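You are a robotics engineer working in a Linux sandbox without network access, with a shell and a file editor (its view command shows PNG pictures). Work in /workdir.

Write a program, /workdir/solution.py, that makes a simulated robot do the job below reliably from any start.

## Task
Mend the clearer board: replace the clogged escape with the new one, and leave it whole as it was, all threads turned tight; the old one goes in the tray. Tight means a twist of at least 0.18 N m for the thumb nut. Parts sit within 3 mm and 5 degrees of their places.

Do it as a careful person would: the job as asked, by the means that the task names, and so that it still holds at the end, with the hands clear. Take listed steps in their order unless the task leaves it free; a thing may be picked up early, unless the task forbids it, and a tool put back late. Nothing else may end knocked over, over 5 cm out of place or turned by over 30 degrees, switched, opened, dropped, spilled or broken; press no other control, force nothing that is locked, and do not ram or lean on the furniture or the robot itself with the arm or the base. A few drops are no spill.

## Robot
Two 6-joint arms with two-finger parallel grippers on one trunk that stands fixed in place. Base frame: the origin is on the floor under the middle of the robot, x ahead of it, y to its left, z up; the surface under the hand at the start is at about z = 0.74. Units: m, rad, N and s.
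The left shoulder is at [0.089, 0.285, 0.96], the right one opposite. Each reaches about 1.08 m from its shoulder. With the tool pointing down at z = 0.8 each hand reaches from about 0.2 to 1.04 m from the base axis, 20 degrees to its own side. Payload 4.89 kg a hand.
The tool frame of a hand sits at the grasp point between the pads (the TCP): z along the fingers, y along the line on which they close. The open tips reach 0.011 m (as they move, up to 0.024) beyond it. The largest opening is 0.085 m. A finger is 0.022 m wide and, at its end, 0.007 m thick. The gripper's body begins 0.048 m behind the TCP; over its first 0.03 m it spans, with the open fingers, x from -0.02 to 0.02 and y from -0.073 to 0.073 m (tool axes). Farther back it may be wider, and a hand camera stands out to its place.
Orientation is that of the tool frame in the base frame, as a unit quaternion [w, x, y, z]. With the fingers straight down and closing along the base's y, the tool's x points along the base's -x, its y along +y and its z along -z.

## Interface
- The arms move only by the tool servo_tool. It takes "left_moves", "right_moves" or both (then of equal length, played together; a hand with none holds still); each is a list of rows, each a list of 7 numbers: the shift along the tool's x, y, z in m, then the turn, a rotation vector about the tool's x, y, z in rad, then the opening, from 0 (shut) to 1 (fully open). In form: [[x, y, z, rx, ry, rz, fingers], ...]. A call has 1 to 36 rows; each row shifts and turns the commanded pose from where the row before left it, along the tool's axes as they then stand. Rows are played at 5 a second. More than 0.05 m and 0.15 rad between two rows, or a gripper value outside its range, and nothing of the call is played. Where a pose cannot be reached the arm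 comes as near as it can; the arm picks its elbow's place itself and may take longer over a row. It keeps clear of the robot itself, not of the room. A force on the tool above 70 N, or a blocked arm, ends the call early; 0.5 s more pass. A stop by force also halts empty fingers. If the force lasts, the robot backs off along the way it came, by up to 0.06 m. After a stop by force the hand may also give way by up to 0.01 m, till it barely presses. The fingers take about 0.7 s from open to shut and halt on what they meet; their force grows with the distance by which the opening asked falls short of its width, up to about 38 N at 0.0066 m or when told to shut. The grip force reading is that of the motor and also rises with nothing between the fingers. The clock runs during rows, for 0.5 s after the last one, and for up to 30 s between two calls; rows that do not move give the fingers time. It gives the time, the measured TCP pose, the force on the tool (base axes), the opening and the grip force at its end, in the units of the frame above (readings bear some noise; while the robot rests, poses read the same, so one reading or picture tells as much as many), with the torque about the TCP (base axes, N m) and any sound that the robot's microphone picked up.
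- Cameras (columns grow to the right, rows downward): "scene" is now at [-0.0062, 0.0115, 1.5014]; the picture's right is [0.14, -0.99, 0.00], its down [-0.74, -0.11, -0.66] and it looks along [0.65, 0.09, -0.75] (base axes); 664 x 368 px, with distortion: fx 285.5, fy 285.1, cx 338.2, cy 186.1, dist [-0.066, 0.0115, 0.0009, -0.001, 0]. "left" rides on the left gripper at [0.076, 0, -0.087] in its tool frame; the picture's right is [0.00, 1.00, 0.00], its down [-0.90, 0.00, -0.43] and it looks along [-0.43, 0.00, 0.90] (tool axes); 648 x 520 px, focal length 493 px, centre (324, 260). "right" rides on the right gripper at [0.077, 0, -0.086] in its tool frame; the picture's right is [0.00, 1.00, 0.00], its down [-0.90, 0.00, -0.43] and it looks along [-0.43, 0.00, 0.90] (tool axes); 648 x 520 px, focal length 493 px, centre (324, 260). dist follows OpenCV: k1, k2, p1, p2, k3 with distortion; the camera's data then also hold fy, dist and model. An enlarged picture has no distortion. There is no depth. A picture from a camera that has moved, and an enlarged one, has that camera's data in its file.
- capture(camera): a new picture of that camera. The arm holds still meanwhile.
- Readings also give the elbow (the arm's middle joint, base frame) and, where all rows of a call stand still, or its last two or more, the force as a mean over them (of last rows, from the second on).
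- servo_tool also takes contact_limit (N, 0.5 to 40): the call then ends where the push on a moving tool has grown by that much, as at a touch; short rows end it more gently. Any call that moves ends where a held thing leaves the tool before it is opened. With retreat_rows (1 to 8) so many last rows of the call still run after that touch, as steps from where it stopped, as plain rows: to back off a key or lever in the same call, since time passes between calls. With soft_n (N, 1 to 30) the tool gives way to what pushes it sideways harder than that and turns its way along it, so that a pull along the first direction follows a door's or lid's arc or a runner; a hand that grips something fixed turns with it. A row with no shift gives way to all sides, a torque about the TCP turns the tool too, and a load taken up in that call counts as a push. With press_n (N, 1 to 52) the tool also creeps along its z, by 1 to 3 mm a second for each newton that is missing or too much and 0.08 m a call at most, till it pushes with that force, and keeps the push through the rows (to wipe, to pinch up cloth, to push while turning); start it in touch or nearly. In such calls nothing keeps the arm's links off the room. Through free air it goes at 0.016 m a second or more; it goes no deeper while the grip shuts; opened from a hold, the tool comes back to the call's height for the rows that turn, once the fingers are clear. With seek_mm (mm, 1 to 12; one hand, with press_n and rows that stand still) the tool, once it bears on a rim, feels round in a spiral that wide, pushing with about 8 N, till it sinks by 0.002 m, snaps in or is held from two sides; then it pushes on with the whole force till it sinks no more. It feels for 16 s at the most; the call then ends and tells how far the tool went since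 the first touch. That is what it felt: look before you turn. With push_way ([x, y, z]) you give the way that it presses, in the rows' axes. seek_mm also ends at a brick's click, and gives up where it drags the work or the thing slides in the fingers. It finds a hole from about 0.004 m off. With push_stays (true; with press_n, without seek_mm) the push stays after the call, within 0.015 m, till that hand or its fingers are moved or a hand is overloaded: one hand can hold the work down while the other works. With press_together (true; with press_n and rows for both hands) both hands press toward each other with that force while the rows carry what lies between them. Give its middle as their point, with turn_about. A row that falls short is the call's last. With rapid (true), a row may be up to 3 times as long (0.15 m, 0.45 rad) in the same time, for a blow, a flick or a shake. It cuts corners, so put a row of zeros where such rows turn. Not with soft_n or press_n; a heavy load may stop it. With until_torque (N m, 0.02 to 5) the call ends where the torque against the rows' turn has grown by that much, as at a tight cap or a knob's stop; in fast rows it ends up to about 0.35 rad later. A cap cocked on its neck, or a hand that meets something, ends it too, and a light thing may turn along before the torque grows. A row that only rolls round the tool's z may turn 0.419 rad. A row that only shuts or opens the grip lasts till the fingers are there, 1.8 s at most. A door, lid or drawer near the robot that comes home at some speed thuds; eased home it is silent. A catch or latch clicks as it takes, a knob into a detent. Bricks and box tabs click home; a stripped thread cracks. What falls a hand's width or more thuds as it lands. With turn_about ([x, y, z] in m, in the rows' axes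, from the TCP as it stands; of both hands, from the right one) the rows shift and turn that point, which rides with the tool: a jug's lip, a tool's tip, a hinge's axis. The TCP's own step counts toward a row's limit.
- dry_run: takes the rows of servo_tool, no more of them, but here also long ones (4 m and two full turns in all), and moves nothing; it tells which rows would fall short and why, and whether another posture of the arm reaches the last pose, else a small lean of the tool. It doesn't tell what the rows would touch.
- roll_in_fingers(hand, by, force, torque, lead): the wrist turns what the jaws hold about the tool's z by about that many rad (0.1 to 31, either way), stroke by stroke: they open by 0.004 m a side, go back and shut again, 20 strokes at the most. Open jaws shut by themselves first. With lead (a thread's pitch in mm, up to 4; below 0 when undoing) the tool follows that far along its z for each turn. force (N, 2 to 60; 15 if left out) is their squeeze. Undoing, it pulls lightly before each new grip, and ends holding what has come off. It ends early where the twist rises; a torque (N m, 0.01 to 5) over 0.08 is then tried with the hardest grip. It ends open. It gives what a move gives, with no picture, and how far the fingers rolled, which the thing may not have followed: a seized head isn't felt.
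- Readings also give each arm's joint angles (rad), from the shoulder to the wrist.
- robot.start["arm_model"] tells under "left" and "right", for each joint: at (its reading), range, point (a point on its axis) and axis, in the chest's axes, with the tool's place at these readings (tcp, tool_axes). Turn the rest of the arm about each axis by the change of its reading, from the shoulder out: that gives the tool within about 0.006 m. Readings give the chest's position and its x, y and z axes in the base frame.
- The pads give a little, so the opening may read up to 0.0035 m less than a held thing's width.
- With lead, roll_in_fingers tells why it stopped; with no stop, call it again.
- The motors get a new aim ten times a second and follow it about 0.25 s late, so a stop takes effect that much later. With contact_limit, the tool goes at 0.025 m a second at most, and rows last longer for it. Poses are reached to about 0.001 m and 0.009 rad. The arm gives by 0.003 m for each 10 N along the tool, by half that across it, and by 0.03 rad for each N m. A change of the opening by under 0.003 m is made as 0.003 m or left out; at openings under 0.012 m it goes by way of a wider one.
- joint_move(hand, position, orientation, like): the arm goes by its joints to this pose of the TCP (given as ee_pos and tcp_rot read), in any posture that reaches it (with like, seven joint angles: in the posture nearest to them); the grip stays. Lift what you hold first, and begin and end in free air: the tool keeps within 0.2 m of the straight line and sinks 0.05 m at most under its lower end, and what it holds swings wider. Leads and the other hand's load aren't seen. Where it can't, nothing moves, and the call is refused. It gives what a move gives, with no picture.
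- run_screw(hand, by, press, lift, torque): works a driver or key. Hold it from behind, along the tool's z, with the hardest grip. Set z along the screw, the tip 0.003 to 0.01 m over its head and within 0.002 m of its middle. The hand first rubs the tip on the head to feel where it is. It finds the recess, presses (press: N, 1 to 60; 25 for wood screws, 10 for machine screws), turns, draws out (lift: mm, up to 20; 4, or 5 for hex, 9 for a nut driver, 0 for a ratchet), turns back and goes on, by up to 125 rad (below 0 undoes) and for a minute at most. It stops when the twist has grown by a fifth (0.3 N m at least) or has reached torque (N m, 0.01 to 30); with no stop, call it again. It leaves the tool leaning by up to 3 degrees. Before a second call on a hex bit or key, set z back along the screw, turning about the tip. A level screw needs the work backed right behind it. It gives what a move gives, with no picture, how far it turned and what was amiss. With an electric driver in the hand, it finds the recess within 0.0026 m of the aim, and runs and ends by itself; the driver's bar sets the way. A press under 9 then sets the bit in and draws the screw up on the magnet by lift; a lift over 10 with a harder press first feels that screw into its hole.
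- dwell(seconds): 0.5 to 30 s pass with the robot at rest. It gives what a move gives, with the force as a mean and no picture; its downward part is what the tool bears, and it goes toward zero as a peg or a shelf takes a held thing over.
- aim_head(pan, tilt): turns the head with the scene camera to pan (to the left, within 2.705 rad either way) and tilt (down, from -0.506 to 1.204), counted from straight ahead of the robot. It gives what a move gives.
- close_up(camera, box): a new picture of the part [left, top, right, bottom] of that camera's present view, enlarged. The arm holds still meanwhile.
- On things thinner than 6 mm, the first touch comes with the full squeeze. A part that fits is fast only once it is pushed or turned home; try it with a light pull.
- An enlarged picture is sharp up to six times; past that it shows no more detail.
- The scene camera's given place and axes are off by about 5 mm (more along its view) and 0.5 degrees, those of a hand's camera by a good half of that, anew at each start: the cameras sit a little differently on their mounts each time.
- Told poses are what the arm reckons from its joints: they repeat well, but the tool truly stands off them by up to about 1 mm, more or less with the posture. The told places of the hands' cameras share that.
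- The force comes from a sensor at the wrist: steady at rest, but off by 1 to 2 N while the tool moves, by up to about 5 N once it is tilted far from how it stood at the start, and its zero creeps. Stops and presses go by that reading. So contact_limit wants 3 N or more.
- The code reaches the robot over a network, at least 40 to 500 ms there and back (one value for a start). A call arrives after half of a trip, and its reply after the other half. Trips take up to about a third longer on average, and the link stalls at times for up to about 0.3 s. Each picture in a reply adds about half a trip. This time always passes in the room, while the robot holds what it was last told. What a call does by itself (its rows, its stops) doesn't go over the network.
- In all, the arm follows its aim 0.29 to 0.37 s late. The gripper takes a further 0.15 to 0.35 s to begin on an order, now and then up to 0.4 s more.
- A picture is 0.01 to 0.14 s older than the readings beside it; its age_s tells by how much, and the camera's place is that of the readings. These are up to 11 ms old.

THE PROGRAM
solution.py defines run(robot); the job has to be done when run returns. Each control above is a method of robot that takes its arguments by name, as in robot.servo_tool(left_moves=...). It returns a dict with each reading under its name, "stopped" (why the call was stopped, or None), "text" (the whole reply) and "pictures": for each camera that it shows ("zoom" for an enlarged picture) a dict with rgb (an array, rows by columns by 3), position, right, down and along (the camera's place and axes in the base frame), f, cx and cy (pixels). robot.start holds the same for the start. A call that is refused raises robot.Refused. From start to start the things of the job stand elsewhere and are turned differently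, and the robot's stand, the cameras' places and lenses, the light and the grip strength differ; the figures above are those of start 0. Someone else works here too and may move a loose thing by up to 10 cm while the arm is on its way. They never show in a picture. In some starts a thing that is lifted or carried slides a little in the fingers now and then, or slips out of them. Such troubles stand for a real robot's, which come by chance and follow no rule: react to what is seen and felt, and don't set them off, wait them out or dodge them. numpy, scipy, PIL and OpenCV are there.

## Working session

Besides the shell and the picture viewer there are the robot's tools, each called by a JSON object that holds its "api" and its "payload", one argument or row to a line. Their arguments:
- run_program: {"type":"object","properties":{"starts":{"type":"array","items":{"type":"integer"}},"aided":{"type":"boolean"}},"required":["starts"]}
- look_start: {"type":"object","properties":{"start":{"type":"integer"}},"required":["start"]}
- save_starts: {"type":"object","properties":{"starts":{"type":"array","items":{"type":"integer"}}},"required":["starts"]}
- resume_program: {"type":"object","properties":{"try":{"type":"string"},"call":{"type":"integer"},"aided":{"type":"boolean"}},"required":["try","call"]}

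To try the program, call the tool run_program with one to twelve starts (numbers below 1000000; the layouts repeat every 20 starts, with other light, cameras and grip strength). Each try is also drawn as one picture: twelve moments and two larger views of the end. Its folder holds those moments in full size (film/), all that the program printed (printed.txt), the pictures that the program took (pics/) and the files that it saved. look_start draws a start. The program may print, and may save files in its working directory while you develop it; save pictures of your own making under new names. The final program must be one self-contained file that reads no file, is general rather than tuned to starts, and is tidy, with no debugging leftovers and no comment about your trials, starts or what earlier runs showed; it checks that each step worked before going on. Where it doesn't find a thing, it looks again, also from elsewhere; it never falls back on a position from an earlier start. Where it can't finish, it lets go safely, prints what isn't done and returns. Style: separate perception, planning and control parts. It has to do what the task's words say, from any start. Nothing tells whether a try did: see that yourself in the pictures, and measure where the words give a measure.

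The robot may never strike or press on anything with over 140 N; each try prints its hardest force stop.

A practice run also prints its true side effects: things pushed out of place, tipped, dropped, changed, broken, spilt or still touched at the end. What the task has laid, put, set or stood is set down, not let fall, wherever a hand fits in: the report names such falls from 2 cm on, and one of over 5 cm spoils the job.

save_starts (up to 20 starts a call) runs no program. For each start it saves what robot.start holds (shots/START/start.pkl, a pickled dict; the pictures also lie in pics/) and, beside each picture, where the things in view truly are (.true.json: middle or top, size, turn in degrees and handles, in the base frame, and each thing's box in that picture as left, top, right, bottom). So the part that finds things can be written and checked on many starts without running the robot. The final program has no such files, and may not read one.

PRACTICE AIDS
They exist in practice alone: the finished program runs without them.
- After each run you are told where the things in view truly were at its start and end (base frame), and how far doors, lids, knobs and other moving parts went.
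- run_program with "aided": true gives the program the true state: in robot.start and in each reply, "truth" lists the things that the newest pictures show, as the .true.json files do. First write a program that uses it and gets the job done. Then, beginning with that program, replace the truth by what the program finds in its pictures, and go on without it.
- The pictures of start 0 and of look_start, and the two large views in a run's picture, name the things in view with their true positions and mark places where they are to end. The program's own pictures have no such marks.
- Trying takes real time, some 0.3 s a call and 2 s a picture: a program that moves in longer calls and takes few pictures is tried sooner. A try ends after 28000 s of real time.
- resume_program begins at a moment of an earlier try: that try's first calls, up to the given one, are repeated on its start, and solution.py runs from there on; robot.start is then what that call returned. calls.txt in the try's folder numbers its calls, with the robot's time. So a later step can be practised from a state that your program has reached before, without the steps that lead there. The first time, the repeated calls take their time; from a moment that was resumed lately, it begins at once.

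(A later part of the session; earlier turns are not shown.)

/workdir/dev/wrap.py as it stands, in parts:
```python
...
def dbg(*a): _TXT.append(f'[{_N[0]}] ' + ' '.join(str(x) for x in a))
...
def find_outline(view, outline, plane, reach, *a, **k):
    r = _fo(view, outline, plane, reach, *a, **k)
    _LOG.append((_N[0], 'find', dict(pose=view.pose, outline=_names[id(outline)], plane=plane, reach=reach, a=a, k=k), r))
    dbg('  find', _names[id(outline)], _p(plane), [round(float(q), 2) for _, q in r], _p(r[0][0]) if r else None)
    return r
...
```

```bash
cd /workdir && sed -i 's/reach=reach, a=a, k=k), r))/reach=reach, a=a), r))/' dev/wrap.py && cat > dev/seg.sh <<'EOF'
#!/bin/sh
# seg.sh run from to : lines of dbg.txt between call numbers
awk -v a=$2 -v b=$3 '{n=substr($1,2)+0; if(n>=a && n<=b) print}' /workdir/runs/$1/dbg.txt | cut -c1-${4:-210}
EOF
chmod +x dev/seg.sh; dev/seg.sh 014_start14 171 300
```

```text
[171]    l t332 4 rows  [762.6 128.9 821.6] j7 0.08 F [1.0, 0.4, -0.9] Tz -0.01 w 0.012 40.0  
[172]    TRUE [('clearer', 0.763, 0.129, 0.761, -98.0, 0), ('clogged', 0.763, 0.129, 0.762, -98.0, 0), ('perfora', 0.763, 0.129, 0.799, -98.0, 0)]
[172]   dots (762.5 127.3 792.5 | -97.6 tilt 0.1)
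[172] check_grasp ('cover', array([-0.06, -1.58,  0.69, -0.22, -0.21, -0.11]))
[173]    l t334 2 rows  [762.7 128.9 822.1] j7 0.08 F [0.7, 0.0, -1.0] Tz -0.02 w 0.012 39.6  
[174]    l t336 7 rows  [718.5 247.8 821.9] j7 -0.084 F [1.0, -0.7, 0.1] Tz -0.01 w 0.012 40.0  
[175]    l t338 2 rows  [718.5 247.8 821.8] j7 -0.087 F [1.2, -0.4, 0.1] Tz 0.0 w 0.012 40.0  
[176]    l t344 31 rows {'contact_limit': 4.0} [718.  248.1 784.9] j7 -0.087 F [0.7, -0.8, 1.9] Tz 0.04 w 0.012 40.1 stopped in row 28 (left hand): TOUCH 
[176] lower ('cover', -0.2)
[177]    l t345 1 rows  [717.9 248.1 784.9] j7 -0.086 F [1.3, -0.2, 0.7] Tz 0.02 w 0.0239 0.0  
[178]    l t347 5 rows  [718.3 247.8 815.1] j7 -0.086 F [0.7, -0.1, -0.3] Tz -0.02 w 0.0239 0.0  
[178] >>> putting the clogged escape in the tray
[179]    l t352 20 rows  [ 498.   597.6 1052.2] j7 -0.667 F [1.3, -0.2, 0.4] Tz 0.0 w 0.0239 0.0  
[180]    r t357 19 rows  [ 673.7 -254.3  953.9] j7 -1.614 F [0.5, 0.8, 0.4] Tz 0.0 w 0.0853 0.0  
[181]    TRUE [('perfora', 0.718, 0.248, 0.762, -98.0, 0)]
[181]   find TRAY_EDGES (670.5 -234.7 772.0 | 5.8 tilt 0.0) [1.0, 0.98, 0.98, 0.59] (669.6 -235.2 772.0 | 6.0 tilt 0.0)
[182]    r t362 21 rows  [766.9 153.1 828.6] j7 -0.904 F [0.6, 0.2, 0.4] Tz 0.01 w 0.0853 0.0  
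[183]   find ESCAPE_EDGES (762.4 128.8 770.0 | 82.3 tilt 0.0) [0.65, 0.3, 0.22, 0.19] (761.3 128.0 770.0 | 82.3 tilt 0.0)
[184]    r t364 1 rows  [766.9 153.  828.7] j7 -0.904 F [0.3, 0.4, 0.2] Tz 0.01 w 0.0663 0.0  
[185]    r t366 2 rows  [762.1 127.8 807.6] j7 -0.927 F [1.2, 1.4, -0.7] Tz 0.01 w 0.0663 0.1  
[186]    r t368 9 rows {'contact_limit': 4.0} [762.3 128.  778.6] j7 -0.927 F [0.0, 1.1, -0.6] Tz 0.01 w 0.0663 0.2  
[187]    r t370 1 rows  [762.3 128.1 778.9] j7 -0.927 F [0.1, 0.5, 2.0] Tz 0.04 w 0.052 19.3  
[188]    r t372 5 rows  [762.3 128.  815.1] j7 -0.927 F [0.7, 0.4, -1.2] Tz -0.02 w 0.052 19.1  
[189]    TRUE [('clogged', 0.762, 0.129, 0.798, -98.0, 0)]
[189]   find ESCAPE_EDGES (761.3 127.8 806.2 | 82.3 tilt 0.2) [0.74, 0.17, 0.17, 0.16] (761.0 128.7 805.8 | 82.4 tilt 0.3)
[189]   find ESCAPE_EDGES (761.3 127.8 806.2 | 82.3 tilt 7.0) [0.48, 0.25, 0.16, 0.12] (761.0 128.7 805.1 | 82.5 tilt 0.7)
[189]   find ESCAPE_EDGES (761.3 127.8 806.2 | 82.3 tilt 6.7) [0.28, 0.25, 0.14, 0.11] (761.4 129.6 805.7 | 81.7 tilt 6.6)
[189]   find ESCAPE_EDGES (761.3 127.8 806.2 | 82.3 tilt 11.4) [0.75, 0.45, 0.15, 0.12] (761.0 128.7 805.8 | 82.4 tilt 0.2)
[189]   find ESCAPE_EDGES (761.3 127.8 806.2 | 82.3 tilt 11.5) [0.74, 0.18, 0.17, 0.12] (761.0 128.7 805.8 | 82.4 tilt 0.3)
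[189]   find ESCAPE_EDGES (761.3 127.8 801.2 | 82.3 tilt 0.2) [0.74, 0.37, 0.15, 0.07] (761.0 128.7 805.8 | 82.4 tilt 0.2)
[189]   find ESCAPE_EDGES (761.3 127.8 801.2 | 82.3 tilt 7.0) [0.46, 0.18, 0.15, 0.1] (760.4 128.9 802.1 | 83.1 tilt 3.9)
[189]   find ESCAPE_EDGES (761.3 127.8 801.2 | 82.3 tilt 6.7) [0.42, 0.23, 0.21, 0.08] (760.9 127.2 800.3 | 82.5 tilt 8.8)
[189]   find ESCAPE_EDGES (761.3 127.8 801.2 | 82.3 tilt 11.4) [0.18, 0.17, 0.13, 0.13] (760.8 128.9 801.8 | 82.4 tilt 11.6)
[189]   find ESCAPE_EDGES (761.3 127.8 801.2 | 82.3 tilt 11.5) [0.2, 0.14, 0.13, 0.06] (761.1 128.6 801.8 | 82.4 tilt 12.0)
[189]   find ESCAPE_EDGES (761.3 127.8 811.2 | 82.3 tilt 0.2) [0.44, 0.27, 0.23, 0.2] (760.2 128.6 808.7 | 83.4 tilt 3.8)
[189]   find ESCAPE_EDGES (761.3 127.8 811.2 | 82.3 tilt 7.0) [0.3, 0.21, 0.2, 0.19] (761.2 129.9 809.7 | 82.3 tilt 5.8)
[189]   find ESCAPE_EDGES (761.3 127.8 811.2 | 82.3 tilt 6.7) [0.49, 0.32, 0.26, 0.19] (761.4 128.6 807.4 | 81.8 tilt 2.3)
[189]   find ESCAPE_EDGES (761.3 127.8 811.2 | 82.3 tilt 11.4) [0.19, 0.15, 0.11, 0.06] (760.2 125.8 812.4 | 82.3 tilt 9.2)
[189]   find ESCAPE_EDGES (761.3 127.8 811.2 | 82.3 tilt 11.5) [0.75, 0.29, 0.17, 0.13] (761.0 128.7 805.8 | 82.4 tilt 0.2)
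[189]   find ESCAPE_EDGES (761.3 127.8 796.2 | 82.3 tilt 0.2) [0.25, 0.16, 0.15, 0.15] (761.1 128.3 793.1 | 82.5 tilt 0.1)
[189]   find ESCAPE_EDGES (761.3 127.8 796.2 | 82.3 tilt 7.0) [0.32, 0.2, 0.19, 0.18] (761.2 128.7 798.0 | 82.1 tilt 7.2)
[189]   find ESCAPE_EDGES (761.3 127.8 796.2 | 82.3 tilt 6.7) [0.32, 0.25, 0.21, 0.12] (761.4 127.7 796.9 | 81.4 tilt 5.9)
[189]   find ESCAPE_EDGES (761.3 127.8 796.2 | 82.3 tilt 11.4) [0.33, 0.27, 0.22, 0.2] (760.6 132.2 795.5 | 84.0 tilt 8.7)
[189]   find ESCAPE_EDGES (761.3 127.8 796.2 | 82.3 tilt 11.5) [0.27, 0.17, 0.17, 0.15] (761.1 128.3 793.1 | 82.5 tilt 0.1)
[189] check_grasp ('clogged escape', array([-0.48,  1.33,  1.69, -0.12, -0.41, -0.03]))
[190]    r t377 2 rows  [762.4 128.3 817.1] j7 -0.927 F [0.3, 1.6, -1.0] Tz -0.02 w 0.052 19.4  
[191]    r t379 7 rows  [743.9 -21.  816.2] j7 -1.079 F [1.0, 1.6, 0.0] Tz 0.01 w 0.052 19.3  
[192]    r t382 8 rows  [ 723.7 -169.6  805.3] j7 -1.265 F [1.0, 0.6, -0.5] Tz 0.0 w 0.052 19.5  
[193]    r t385 11 rows  [ 669.5 -236.8  805. ] j7 -0.021 F [0.4, 1.1, -0.5] Tz 0.0 w 0.052 19.3  
[194]    TRUE [('clogged', 0.671, -0.237, 0.788, -174.0, 0)]
[194]   find ESCAPE_EDGES (669.9 -235.5 795.7 | 5.9 tilt 0.4) [0.69, 0.3, 0.15, 0.06] (669.6 -237.6 795.4 | 5.9 tilt 0.6)
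[194]   find ESCAPE_EDGES (669.9 -235.5 795.7 | 5.9 tilt 6.6) [0.28, 0.12, 0.11, 0.1] (666.6 -238.5 797.5 | 7.0 tilt 11.0)
[194]   find ESCAPE_EDGES (669.9 -235.5 795.7 | 5.9 tilt 7.2) [0.69, 0.28, 0.26, 0.11] (669.6 -237.6 795.4 | 5.9 tilt 0.6)
[194]   find ESCAPE_EDGES (669.9 -235.5 795.7 | 5.9 tilt 11.1) [0.68, 0.5, 0.19, 0.16] (669.6 -237.6 795.4 | 5.9 tilt 0.6)
[194]   find ESCAPE_EDGES (669.9 -235.5 795.7 | 5.8 tilt 11.8) [0.69, 0.44, 0.13, 0.11] (669.6 -237.6 795.4 | 5.9 tilt 0.6)
[194]   find ESCAPE_EDGES (669.9 -235.5 790.7 | 5.9 tilt 0.4) [0.31, 0.1, 0.07, 0.07] (670.6 -238.0 790.8 | 5.9 tilt 9.9)
[194]   find ESCAPE_EDGES (669.9 -235.5 790.7 | 5.9 tilt 6.6) [0.33, 0.17, 0.16, 0.07] (670.0 -237.7 789.1 | 5.9 tilt 5.3)
[194]   find ESCAPE_EDGES (669.9 -235.5 790.7 | 5.9 tilt 7.2) [0.39, 0.28, 0.21, 0.19] (668.0 -237.9 790.6 | 5.5 tilt 9.0)
[194]   find ESCAPE_EDGES (669.9 -235.5 790.7 | 5.9 tilt 11.1) [0.38, 0.28, 0.17, 0.06] (670.4 -237.2 791.1 | 5.9 tilt 9.0)
[194]   find ESCAPE_EDGES (669.9 -235.5 790.7 | 5.8 tilt 11.8) [0.2, 0.19, 0.11, 0.09] (669.0 -235.4 789.9 | 8.4 tilt 6.2)
[194]   find ESCAPE_EDGES (669.9 -235.5 800.7 | 5.9 tilt 0.4) [0.39, 0.37, 0.21, 0.15] (669.5 -238.4 798.7 | 4.9 tilt 3.9)
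[194]   find ESCAPE_EDGES (669.9 -235.5 800.7 | 5.9 tilt 6.6) [0.26, 0.23, 0.17, 0.09] (670.1 -237.5 800.4 | 6.1 tilt 6.5)
[194]   find ESCAPE_EDGES (669.9 -235.5 800.7 | 5.9 tilt 7.2) [0.44, 0.26, 0.15, 0.11] (669.5 -236.8 798.2 | 6.9 tilt 3.9)
[194]   find ESCAPE_EDGES (669.9 -235.5 800.7 | 5.9 tilt 11.1) [0.68, 0.36, 0.19, 0.05] (669.6 -237.6 795.5 | 5.9 tilt 0.6)
[194]   find ESCAPE_EDGES (669.9 -235.5 800.7 | 5.8 tilt 11.8) [0.29, 0.23, 0.13, 0.11] (662.6 -238.7 801.8 | 6.0 tilt 9.5)
[194]   find ESCAPE_EDGES (669.9 -235.5 785.7 | 5.9 tilt 0.4) [0.39, 0.25, 0.19, 0.1] (668.9 -237.7 782.8 | 6.1 tilt 3.8)
[194]   find ESCAPE_EDGES (669.9 -235.5 785.7 | 5.9 tilt 6.6) [0.31, 0.26, 0.14, 0.12] (669.2 -235.7 786.5 | 7.7 tilt 8.3)
[194]   find ESCAPE_EDGES (669.9 -235.5 785.7 | 5.9 tilt 7.2) [0.31, 0.2, 0.18, 0.07] (668.6 -237.5 786.7 | 7.0 tilt 6.6)
[194]   find ESCAPE_EDGES (669.9 -235.5 785.7 | 5.9 tilt 11.1) [0.25, 0.22, 0.19, 0.15] (665.3 -239.5 785.2 | 5.8 tilt 10.1)
[194]   find ESCAPE_EDGES (669.9 -235.5 785.7 | 5.8 tilt 11.8) [0.24, 0.17, 0.16, 0.12] (673.8 -237.4 783.6 | 5.9 tilt 0.6)
[194] check_grasp ('clogged escape', array([ 0.  , -0.75,  1.94,  0.04, -0.44, -0.08]))
[195]    r t391 2 rows  [ 669.5 -234.6  804.8] j7 -0.023 F [0.2, 0.9, -0.3] Tz 0.0 w 0.052 19.0  
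[196]    r t397 31 rows {'contact_limit': 4.0} [ 668.9 -234.4  768.7] j7 -0.021 F [0.8, 0.5, 0.1] Tz 0.0 w 0.052 19.1 stopped in row 27 (right hand): TOUCH 
[196] lower ('clogged escape', -0.9)
[197]    r t398 1 rows  [ 668.8 -234.4  768.7] j7 -0.021 F [0.7, 0.2, 0.3] Tz 0.01 w 0.064 0.1  
[198]    r t400 5 rows  [ 669.  -234.2  798.7] j7 -0.021 F [0.9, 1.1, -0.5] Tz -0.01 w 0.064 0.0  
[199]    r t402 7 rows  [ 678.4 -234.1  859.2] j7 -0.023 F [0.2, 0.7, -0.9] Tz 0.0 w 0.064 0.0  
[200]    TRUE [('clogged', 0.67, -0.234, 0.752, -174.0, 0)]
[200]   find ESCAPE_EDGES (669.0 -235.1 759.1 | 6.0 tilt 0.5) [0.75, 0.32, 0.24, 0.2] (668.7 -234.8 759.1 | 6.0 tilt 0.5)
[201]    r t408 19 rows  [ 672.1 -254.9  952.8] j7 -1.621 F [0.6, 0.5, -0.7] Tz 0.0 w 0.064 0.1  
[202]   find TRAY_EDGES (669.6 -235.2 772.0 | 6.0 tilt 0.0) [0.98, 0.98, 0.52, 0.38] (669.8 -235.3 772.0 | 6.2 tilt 0.0)
[202] >>> fitting the new escape
[203]    r t413 19 rows  [ 499.8 -599.3 1051.6] j7 -0.672 F [0.5, 1.5, -1.2] Tz -0.01 w 0.064 0.1  
[204]    l t414 1 rows  [ 497.9  597.3 1052.4] j7 -0.667 F [0.7, 0.2, 0.2] Tz -0.01 w 0.066 0.0  
[205]    l t418 16 rows  [685.5 439.7 814.7] j7 -0.459 F [0.3, 0.1, 0.4] Tz 0.02 w 0.066 0.2  
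[206]   find ESCAPE_EDGES (662.5 445.5 756.0 | -12.5 tilt 0.0) [0.74, 0.28, 0.19, 0.16] (661.5 441.6 756.0 | -12.3 tilt 0.0)
[207]    l t420 2 rows  [660.1 441.3 794.8] j7 -0.471 F [0.3, 0.4, 0.6] Tz 0.0 w 0.066 0.1  
[208]    l t423 9 rows {'contact_limit': 4.0} [660.8 441.5 764.2] j7 -0.471 F [0.9, 0.0, 0.4] Tz 0.01 w 0.066 0.1  
[209]    l t425 1 rows  [660.8 441.5 764.3] j7 -0.471 F [0.9, -0.5, 1.9] Tz 0.04 w 0.052 18.9  
[210]    l t427 6 rows  [660.3 441.4 804.1] j7 -0.471 F [0.6, 0.4, -0.6] Tz -0.02 w 0.052 19.7  
[211]    TRUE [('new esc', 0.661, 0.441, 0.788, -12.0, 0)]
[211]   find ESCAPE_EDGES (661.0 441.5 795.8 | -12.3 tilt 0.0) [0.75, 0.35, 0.2, 0.12] (661.3 439.7 795.1 | -11.9 tilt 0.3)
[211]   find ESCAPE_EDGES (661.0 441.5 795.8 | -12.3 tilt 6.9) [0.46, 0.2, 0.17, 0.14] (661.3 439.8 794.3 | -11.7 tilt 0.6)
[211]   find ESCAPE_EDGES (661.0 441.5 795.8 | -12.3 tilt 6.9) [0.75, 0.35, 0.13, 0.09] (661.3 439.7 795.1 | -11.9 tilt 0.3)
[211]   find ESCAPE_EDGES (661.0 441.5 795.8 | -12.3 tilt 11.5) [0.75, 0.37, 0.15, 0.08] (661.2 439.7 795.1 | -11.9 tilt 0.3)
[211]   find ESCAPE_EDGES (661.0 441.5 795.8 | -12.3 tilt 11.5) [0.75, 0.41, 0.19, 0.14] (661.3 439.7 795.1 | -11.9 tilt 0.3)
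[211]   find ESCAPE_EDGES (661.0 441.5 790.8 | -12.3 tilt 0.0) [0.73, 0.31, 0.27, 0.17] (661.3 439.7 795.1 | -11.9 tilt 0.3)
[211]   find ESCAPE_EDGES (661.0 441.5 790.8 | -12.3 tilt 6.9) [0.4, 0.33, 0.18, 0.11] (661.6 440.3 791.8 | -11.2 tilt 3.0)
[211]   find ESCAPE_EDGES (661.0 441.5 790.8 | -12.3 tilt 6.9) [0.35, 0.24, 0.2, 0.09] (659.3 440.8 792.8 | -12.1 tilt 6.8)
[211]   find ESCAPE_EDGES (661.0 441.5 790.8 | -12.3 tilt 11.5) [0.33, 0.2, 0.11, 0.1] (661.1 439.8 791.9 | -11.7 tilt 13.3)
[211]   find ESCAPE_EDGES (661.0 441.5 790.8 | -12.3 tilt 11.5) [0.3, 0.16, 0.15, 0.09] (661.0 439.7 792.0 | -12.0 tilt 12.9)
[211]   find ESCAPE_EDGES (661.0 441.5 800.8 | -12.3 tilt 0.0) [0.75, 0.34, 0.27, 0.14] (661.3 439.7 795.1 | -11.9 tilt 0.3)
[211]   find ESCAPE_EDGES (661.0 441.5 800.8 | -12.3 tilt 6.9) [0.47, 0.4, 0.27, 0.2] (660.4 440.3 797.9 | -12.6 tilt 3.1)
[211]   find ESCAPE_EDGES (661.0 441.5 800.8 | -12.3 tilt 6.9) [0.41, 0.31, 0.27, 0.13] (661.2 440.0 796.9 | -11.3 tilt 2.7)
[211]   find ESCAPE_EDGES (661.0 441.5 800.8 | -12.3 tilt 11.5) [0.75, 0.14, 0.11, 0.08] (661.3 439.7 795.1 | -11.9 tilt 0.3)
[211]   find ESCAPE_EDGES (661.0 441.5 800.8 | -12.3 tilt 11.5) [0.75, 0.34, 0.22, 0.12] (661.3 439.7 795.1 | -11.9 tilt 0.3)
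[211]   find ESCAPE_EDGES (661.0 441.5 785.8 | -12.3 tilt 0.0) [0.35, 0.32, 0.25, 0.15] (662.3 439.9 790.6 | -11.8 tilt 10.0)
[211]   find ESCAPE_EDGES (661.0 441.5 785.8 | -12.3 tilt 6.9) [0.34, 0.34, 0.22, 0.09] (661.2 441.7 787.3 | -9.8 tilt 8.4)
[211]   find ESCAPE_EDGES (661.0 441.5 785.8 | -12.3 tilt 6.9) [0.3, 0.19, 0.16, 0.09] (660.4 440.4 787.4 | -10.4 tilt 8.8)
[211]   find ESCAPE_EDGES (661.0 441.5 785.8 | -12.3 tilt 11.5) [0.26, 0.25, 0.22, 0.19] (660.7 440.9 783.5 | -10.4 tilt 7.8)
[211]   find ESCAPE_EDGES (661.0 441.5 785.8 | -12.3 tilt 11.5) [0.26, 0.26, 0.17, 0.11] (661.2 440.5 787.6 | -10.5 tilt 12.3)
[211] check_grasp ('new escape', array([-1.26, -1.47,  0.54,  0.34, -0.36, -0.31]))
[212]    l t433 2 rows  [660.5 441.3 805. ] j7 -0.471 F [0.9, 0.0, -0.2] Tz -0.01 w 0.052 20.1  
[213]    l t436 12 rows  [804.4 427.  804.5] j7 -1.901 F [0.5, 0.0, 0.1] Tz 0.0 w 0.052 19.9  
[214]    l t438 8 rows  [783.1 278.5 815.7] j7 -1.7 F [1.4, 0.7, -1.1] Tz 0.0 w 0.052 19.3  
[215]    l t441 7 rows  [763.3 129.8 815.4] j7 -1.496 F [1.0, 1.0, 0.1] Tz 0.0 w 0.052 19.6  
[216]    l t442 3 rows  [768.7 168.2 816. ] j7 -1.546 F [1.2, -0.3, 0.0] Tz 0.0 w 0.052 19.6  
[217]    TRUE [('new esc', 0.768, 0.167, 0.8, -98.0, 1)]
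[217]   find STUD_EDGES (769.1 178.3 782.0 | 82.3 tilt 0.0) [0.77, 0.77, 0.77, 0.77] (769.5 178.3 782.0 | 82.3 tilt 0.0)
[218]    l t444 5 rows  [755.3  68.7 816.1] j7 -1.415 F [1.0, 0.7, -0.3] Tz 0.0 w 0.052 19.5  
[219]    TRUE [('new esc', 0.755, 0.068, 0.8, -98.0, 0)]
[219]   find STUD_EDGES (756.0 79.2 782.0 | 82.3 tilt 0.0) [0.79, 0.79, 0.79, 0.79] (755.8 79.0 782.0 | 82.3 tilt 0.0)
[219] find_studs (762.6 128.7 754.0 | 82.2 tilt 0.0)
[220]    TRUE [('new esc', 0.755, 0.068, 0.799, -98.0, 0)]
[220]   find ESCAPE_EDGES (753.7 67.6 807.1 | -97.8 tilt 0.3) [0.71, 0.33, 0.2, 0.13] (755.0 66.4 806.8 | -97.7 tilt 0.4)
[220]   find ESCAPE_EDGES (753.7 67.6 807.1 | -97.8 tilt 6.6) [0.45, 0.22, 0.17, 0.09] (755.1 66.5 806.2 | -97.7 tilt 0.5)
[220]   find ESCAPE_EDGES (753.7 67.6 807.1 | -97.8 tilt 7.1) [0.7, 0.37, 0.17, 0.13] (755.0 66.4 806.8 | -97.7 tilt 0.4)
[220]   find ESCAPE_EDGES (753.7 67.6 807.1 | -97.7 tilt 11.5) [0.7, 0.39, 0.16, 0.07] (755.0 66.4 806.8 | -97.7 tilt 0.4)
[220]   find ESCAPE_EDGES (753.7 67.6 807.1 | -97.9 tilt 11.4) [0.7, 0.3, 0.17, 0.03] (755.0 66.4 806.8 | -97.7 tilt 0.4)
[220]   find ESCAPE_EDGES (753.7 67.6 802.1 | -97.8 tilt 0.3) [0.7, 0.14, 0.13, 0.1] (755.0 66.4 806.8 | -97.7 tilt 0.4)
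[220]   find ESCAPE_EDGES (753.7 67.6 802.1 | -97.8 tilt 6.6) [0.42, 0.17, 0.17, 0.12] (754.4 66.3 803.7 | -98.3 tilt 3.0)
[220]   find ESCAPE_EDGES (753.7 67.6 802.1 | -97.8 tilt 7.1) [0.34, 0.33, 0.15, 0.1] (755.2 67.9 801.1 | -97.9 tilt 7.9)
[220]   find ESCAPE_EDGES (753.7 67.6 802.1 | -97.7 tilt 11.5) [0.33, 0.29, 0.16, 0.06] (755.3 65.4 802.7 | -97.7 tilt 9.9)
[220]   find ESCAPE_EDGES (753.7 67.6 802.1 | -97.9 tilt 11.4) [0.34, 0.29, 0.12, 0.07] (754.4 65.6 802.8 | -97.8 tilt 9.3)
[220]   find ESCAPE_EDGES (753.7 67.6 812.1 | -97.8 tilt 0.3) [0.73, 0.17, 0.14, 0.08] (755.0 66.4 806.8 | -97.7 tilt 0.4)
[220]   find ESCAPE_EDGES (753.7 67.6 812.1 | -97.8 tilt 6.6) [0.27, 0.23, 0.16, 0.12] (754.8 65.9 811.6 | -97.6 tilt 5.7)
[220]   find ESCAPE_EDGES (753.7 67.6 812.1 | -97.8 tilt 7.1) [0.36, 0.36, 0.26, 0.2] (754.2 66.8 810.1 | -98.9 tilt 4.1)
[220]   find ESCAPE_EDGES (753.7 67.6 812.1 | -97.7 tilt 11.5) [0.73, 0.28, 0.15, 0.09] (755.0 66.4 806.8 | -97.7 tilt 0.4)
[220]   find ESCAPE_EDGES (753.7 67.6 812.1 | -97.9 tilt 11.4) [0.72, 0.33, 0.19, 0.15] (755.0 66.4 806.8 | -97.7 tilt 0.4)
[220]   find ESCAPE_EDGES (753.7 67.6 797.1 | -97.8 tilt 0.3) [0.22, 0.21, 0.17, 0.08] (755.1 66.9 794.8 | -97.8 tilt 0.4)
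[220]   find ESCAPE_EDGES (753.7 67.6 797.1 | -97.8 tilt 6.6) [0.32, 0.32, 0.15, 0.08] (753.4 66.7 799.3 | -99.2 tilt 6.9)
[220]   find ESCAPE_EDGES (753.7 67.6 797.1 | -97.8 tilt 7.1) [0.3, 0.12, 0.12, 0.1] (755.6 67.2 797.7 | -96.8 tilt 6.3)
[220]   find ESCAPE_EDGES (753.7 67.6 797.1 | -97.7 tilt 11.5) [0.23, 0.23, 0.19, 0.07] (756.2 64.3 800.9 | -95.1 tilt 12.4)
[220]   find ESCAPE_EDGES (753.7 67.6 797.1 | -97.9 tilt 11.4) [0.26, 0.22, 0.17, 0.16] (754.2 67.4 795.3 | -99.2 tilt 7.3)
[220] check_grasp ('new escape', array([-2.26, -0.  ,  0.86,  0.26, -0.49, -0.37]))
[221]    l t451 3 rows  [762.8 130.8 816.2] j7 -1.496 F [0.8, -0.3, -0.7] Tz 0.0 w 0.052 19.6  
[222]    l t457 31 rows {'contact_limit': 4.0} [763.1 131.  778.4] j7 -1.499 F [1.0, 0.2, 1.6] Tz 0.0 w 0.052 19.3 stopped in row 29 (left hand): TOUCH 
[222] lower ('new escape', -0.9)
[223]    l t458 1 rows  [763.1 131.  778.4] j7 -1.499 F [0.7, 0.3, 0.6] Tz 0.01 w 0.064 0.1  
[224]    l t460 5 rows  [763.1 131.1 808.4] j7 -1.499 F [1.2, 0.3, -0.9] Tz -0.02 w 0.064 0.2  
[225]    l t462 6 rows  [760.4 112.3 850.6] j7 -1.475 F [1.1, 0.6, 0.5] Tz 0.0 w 0.064 0.1  
[226]    TRUE [('new esc', 0.763, 0.13, 0.762, -98.0, 0)]
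[226]   find ESCAPE_EDGES (762.8 128.8 769.1 | -97.8 tilt 0.1) [0.84, 0.84, 0.3, 0.2] (762.9 128.4 769.1 | -97.9 tilt 0.1)
[226] >>> fitting the cover
[227]    l t467 17 rows  [734.9 243.4 834.8] j7 -0.08 F [1.2, 0.3, 0.6] Tz 0.01 w 0.064 0.1  
[228]   dots (717.7 246.4 756.0 | -98.1 tilt 0.0)
[229]    l t469 1 rows  [734.9 243.4 834.8] j7 -0.08 F [1.2, 0.1, 0.4] Tz 0.01 w 0.026 0.1  
[230]    l t470 2 rows  [717.3 246.  814.7] j7 -0.082 F [1.3, -0.1, 0.2] Tz 0.02 w 0.026 0.0  
[231]    l t473 9 rows {'contact_limit': 4.0} [717.2 245.9 783.8] j7 -0.082 F [0.8, 0.3, 0.1] Tz 0.01 w 0.026 0.1  
[232]    l t474 1 rows  [717.2 245.8 783.8] j7 -0.082 F [0.8, 0.2, 0.2] Tz 0.02 w 0.012 39.4  
[233]    l t476 5 rows  [717.4 245.8 820.9] j7 -0.082 F [1.1, -0.4, -1.3] Tz -0.02 w 0.012 39.9  
[234]    TRUE [('perfora', 0.718, 0.246, 0.799, -98.0, 0)]
[234]   dots (717.6 244.5 792.8 | -98.1 tilt 0.1)
[234] check_grasp ('cover', array([-0.32, -1.33, -0.34,  0.07, -0.02, -0.09]))
[235]    l t478 2 rows  [717.3 245.8 820.7] j7 -0.082 F [0.6, -0.4, -1.4] Tz -0.01 w 0.012 39.8  
[236]    l t480 6 rows  [762.1 129.5 820.8] j7 0.072 F [1.1, 0.6, -0.9] Tz 0.0 w 0.012 38.9  
[237]    l t481 3 rows  [797.4 125.2 820.6] j7 0.068 F [0.6, -0.5, -0.5] Tz 0.0 w 0.012 40.1  
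[238]    TRUE [('perfora', 0.798, 0.125, 0.8, -98.0, 0)]
[238]   find STUD_EDGES (769.4 178.2 782.0 | 82.2 tilt 0.0) [0.92, 0.92, 0.92, 0.42] (769.4 177.7 782.0 | 82.2 tilt 0.0)
[239]    l t483 2 rows  [797.3 125.3 821.1] j7 0.068 F [0.5, -0.3, 0.0] Tz 0.01 w 0.012 40.0  
[240]   find STUD_EDGES (755.8 78.7 782.0 | 82.2 tilt 0.0) [0.79, 0.77, 0.77, 0.46] (756.0 78.7 782.0 | 82.2 tilt 0.0)
[240] find_studs (762.7 128.2 754.0 | 82.3 tilt 0.0)
[241]   dots (797.8 123.9 793.4 | -98.1 tilt 0.1)
[241] check_grasp ('cover', array([-0.62, -1.38, -0.73,  0.06, -0.12, -0.09]))
[242]    l t484 2 rows  [762.5 129.9 821.4] j7 0.08 F [1.4, 0.5, -0.6] Tz 0.01 w 0.012 39.8  
[243]    l t488 21 rows {'contact_limit': 4.0} [762.9 129.6 800. ] j7 0.08 F [0.7, 1.0, 1.3] Tz -0.02 w 0.012 39.9 stopped in row 18 (left hand): TOUCH 
[243] lower ('cover', 0.3)
[244]    l t490 1 rows  [762.9 129.6 800.1] j7 0.08 F [1.1, 0.6, 0.3] Tz 0.0 w 0.0239 0.0  
[245]    l t492 5 rows  [762.7 129.7 829.9] j7 0.08 F [0.9, 0.0, -0.3] Tz -0.02 w 0.0239 0.2  
[246]    l t494 6 rows  [779.  126.5 853.7] j7 0.08 F [0.5, -0.3, -0.3] Tz 0.0 w 0.0239 0.0  
[247]    TRUE [('perfora', 0.763, 0.129, 0.778, -98.0, 0)]
[247]   dots (762.9 128.1 772.3 | -97.6 tilt 0.1)
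[247] >>> tightening the left nut
[248]    l t496 6 rows  [779.  126.5 853.7] j7 0.08 F [0.8, -0.4, -0.4] Tz 0.0 w 0.0239 0.0  
[249]   dots (763.0 128.1 772.0 | 82.4 tilt 0.0)
[250]    l t498 1 rows  [779.  126.5 853.7] j7 0.08 F [0.8, -0.4, -0.2] Tz -0.01 w 0.04 0.1  
[251]    l t500 8 rows  [854.5 179.1 832.5] j7 -0.002 F [0.9, 0.4, 0.1] Tz 0.01 w 0.04 0.1  
[252]   find NUT_EDGES (832.7 182.2 769.0 | -8.0 tilt 0.0) [0.76, 0.19, 0.17, 0.06] (831.7 179.3 769.0 | -8.0 tilt 0.0)
[253]   find BORE_EDGES (831.7 179.3 769.0 | -8.0 tilt 0.0) [0.93, 0.93, 0.93, 0.93] (831.6 179.4 769.0 | -8.0 tilt 0.0)
[254]    l t502 2 rows  [831.  179.4 812.1] j7 0.002 F [1.0, 0.6, 0.5] Tz 0.02 w 0.04 0.1  
[255]    l t505 9 rows {'contact_limit': 4.0} [831.  179.4 782.9] j7 0.002 F [1.4, -0.3, 0.5] Tz 0.02 w 0.04 0.1  
[256]    l t506 1 rows  [831.  179.4 782.8] j7 0.002 F [1.5, -0.6, 0.3] Tz 0.02 w 0.0255 40.3  
[257]    l t508 5 rows  [831.  179.2 818.9] j7 0.002 F [1.0, -0.3, -0.4] Tz -0.01 w 0.0255 40.1  
[258]    l t509 2 rows  [831.  179.1 820. ] j7 0.002 F [1.3, 0.1, -0.6] Tz -0.01 w 0.0255 39.9  
[259]    l t514 21 rows  [770.  177.1 819.7] j7 2.714 F [1.4, 0.4, -0.3] Tz 0.0 w 0.0255 39.7  
[260]    l t515 2 rows  [751.1 189.6 819.9] j7 2.686 F [1.3, -0.1, -0.3] Tz 0.0 w 0.0255 39.6  
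[261]    TRUE [('thumb n', 0.75, 0.19, 0.799, 19.0, 0)]
[261]   find STUD_EDGES (769.7 177.6 782.0 | 82.4 tilt 0.0) [0.62, 0.58, 0.54, 0.42] (769.9 178.0 782.0 | 82.4 tilt 0.0)
[261] find_studs (763.3 128.5 754.0 | 82.4 tilt 0.0)
[262]   find BORE_EDGES (750.5 189.9 806.1 | 146.2 tilt 0.3) [1.0, 1.0, 1.0, 1.0] (750.5 189.0 806.1 | 146.2 tilt 0.3)
[262] check_grasp ('left nut', array([-0.06,  0.81,  0.39,  0.  ,  0.  , -0.07]))
[263]    l t517 2 rows  [770.5 178.4 819.9] j7 2.714 F [1.1, 0.5, -0.1] Tz 0.0 w 0.0255 39.6  
[264]    l t520 13 rows {'contact_limit': 4.0} [770.8 178.5 806.8] j7 2.712 F [1.0, 0.3, 0.9] Tz 0.01 w 0.0255 39.4 stopped in row 12 (left hand): TOUCH 
[264] lower ('left nut', -4.0)
[265]    l t525 19 rows {'press_n': 4} [771.7 178.9 805.7] j7 -2.847 F [4.4, 1.2, 1.3] Tz 0.03 w 0.0255 40.1  
[266]    l t526 3 rows  [770.8 179.2 805.8] j7 -2.848 F [2.7, 0.4, -2.5] Tz -0.01 w 0.0255 39.9  
[267]    l t528 3 rows  [770.8 178.9 806.4] j7 -2.847 F [1.1, -0.3, -6.8] Tz 0.01 w 0.0255 39.6  
[268]    l t529 3 rows  [771.  178.5 805.8] j7 -2.845 F [0.7, 2.9, 2.3] Tz 0.0 w 0.0255 39.9  
[269]    l t530 1 rows  [770.7 178.3 804.2] j7 -2.845 F [1.1, 0.4, -0.6] Tz 0.01 w 0.0372 0.0  
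[270]    l t534 14 rows  [770.9 178.4 802.9] j7 2.847 F [0.8, -0.3, 0.0] Tz 0.02 w 0.0377 0.0  
[271]    l t536 1 rows  [770.8 178.3 803. ] j7 2.848 F [1.0, -0.7, 0.4] Tz 0.02 w 0.0255 40.1  
[272]    l t539 14 rows {'until_torque': 0.1} [770.8 179.1 802.4] j7 -1.3 F [0.7, 1.8, -0.1] Tz 0.02 w 0.0255 40.0  
[273]    l t541 1 rows  [770.7 178.9 803.4] j7 -1.3 F [1.0, -0.9, -0.1] Tz 0.0 w 0.0372 0.0  
[274]    l t544 11 rows  [771.  178.3 803.3] j7 2.85 F [0.7, -0.1, 0.0] Tz 0.0 w 0.0372 0.1  
[275]    l t546 1 rows  [771.  178.2 803.3] j7 2.85 F [0.3, -0.9, 0.0] Tz 0.0 w 0.026 39.5  
[276]    l t550 14 rows {'until_torque': 0.1} [770.8 178.1 802.6] j7 -1.297 F [0.4, -0.2, -0.2] Tz 0.01 w 0.026 39.8  
[277]    l t551 1 rows  [770.8 178.1 802.6] j7 -1.299 F [1.4, -0.2, -0.1] Tz 0.0 w 0.0377 0.0  
[278]    l t554 11 rows  [771.  178.1 802.6] j7 2.847 F [1.0, -0.2, -0.4] Tz 0.01 w 0.0377 0.0  
[279]    l t555 1 rows  [771.  178.1 802.8] j7 2.848 F [0.6, -0.1, -0.4] Tz 0.01 w 0.026 40.4  
[280]    l t559 14 rows {'until_torque': 0.1} [770.7 178.3 802.1] j7 -1.295 F [0.7, -0.1, 0.0] Tz 0.01 w 0.026 40.0  
[281]    l t560 1 rows  [770.6 178.4 803.4] j7 -1.295 F [0.5, 0.4, -0.7] Tz -0.01 w 0.0377 0.1  
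[282]    l t563 11 rows  [770.8 178.4 803.5] j7 2.843 F [1.1, 0.4, 0.1] Tz -0.01 w 0.0377 0.1  
[283]    l t565 1 rows  [770.8 178.4 803.6] j7 2.847 F [0.2, -0.2, 2.5] Tz -0.01 w 0.026 40.2  
[284]    l t569 14 rows {'until_torque': 0.1} [770.8 178.5 802.9] j7 -1.3 F [0.8, -0.2, -0.2] Tz 0.01 w 0.026 39.7  
[285]    l t570 1 rows  [770.8 178.5 802.9] j7 -1.3 F [1.3, -0.4, -0.1] Tz -0.01 w 0.0377 0.1  
[286]    l t574 11 rows  [770.9 178.5 803. ] j7 2.85 F [0.8, -0.2, 0.2] Tz 0.0 w 0.0377 0.0  
[287]    l t575 1 rows  [770.9 178.5 803.1] j7 2.852 F [1.1, 0.0, 0.5] Tz 0.0 w 0.026 40.0  
[288]    l t579 14 rows {'until_torque': 0.1} [770.7 178.7 802.3] j7 -1.299 F [0.9, 0.1, -0.2] Tz 0.02 w 0.026 39.9  
[289]    l t580 1 rows  [770.7 178.7 802.3] j7 -1.299 F [1.1, 0.1, -0.1] Tz 0.0 w 0.0377 0.0  
[290]    l t583 11 rows  [771.1 178.7 803.9] j7 2.847 F [0.5, 0.1, -0.5] Tz -0.01 w 0.0377 0.1  
[291]    l t585 1 rows  [771.1 178.6 803.8] j7 2.848 F [0.4, -0.5, 0.2] Tz 0.0 w 0.0255 39.9  
[292]    l t590 14 rows {'until_torque': 0.1} [771.  178.6 803.3] j7 -1.299 F [1.5, -0.1, -2.4] Tz -0.02 w 0.0255 40.3  
[293]    l t593 1 rows  [771.  178.6 803.8] j7 -1.299 F [0.9, -0.5, 0.1] Tz -0.01 w 0.0377 0.0  
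[294]    l t596 11 rows  [771.2 178.6 802.8] j7 2.845 F [1.2, -0.3, 0.5] Tz -0.01 w 0.0377 0.0  
[295]    l t598 1 rows  [771.2 178.6 803. ] j7 2.847 F [0.9, -0.2, 0.5] Tz -0.01 w 0.0255 40.0  
[296]    l t602 14 rows {'until_torque': 0.1} [771.1 178.6 802.2] j7 -1.295 F [0.9, 0.1, 0.0] Tz 0.03 w 0.0255 39.5  
[297]    l t604 1 rows  [771.1 178.6 802.2] j7 -1.297 F [0.7, -0.2, 0.2] Tz 0.0 w 0.0377 0.1  
[298]    l t607 11 rows  [771.1 178.4 803.9] j7 2.847 F [0.8, -0.1, -0.1] Tz 0.0 w 0.0377 0.1  
[299]    l t608 1 rows  [771.1 178.3 804.1] j7 2.848 F [0.9, -0.6, 0.0] Tz -0.03 w 0.0255 39.8  
[300]    l t612 14 rows {'until_torque': 0.1} [770.8 178.5 803.7] j7 -0.187 F [1.6, -1.0, 0.2] Tz -0.11 w 0.0252 39.8 stopped in row 11 (left hand): the torque grew by the amount asked 
```

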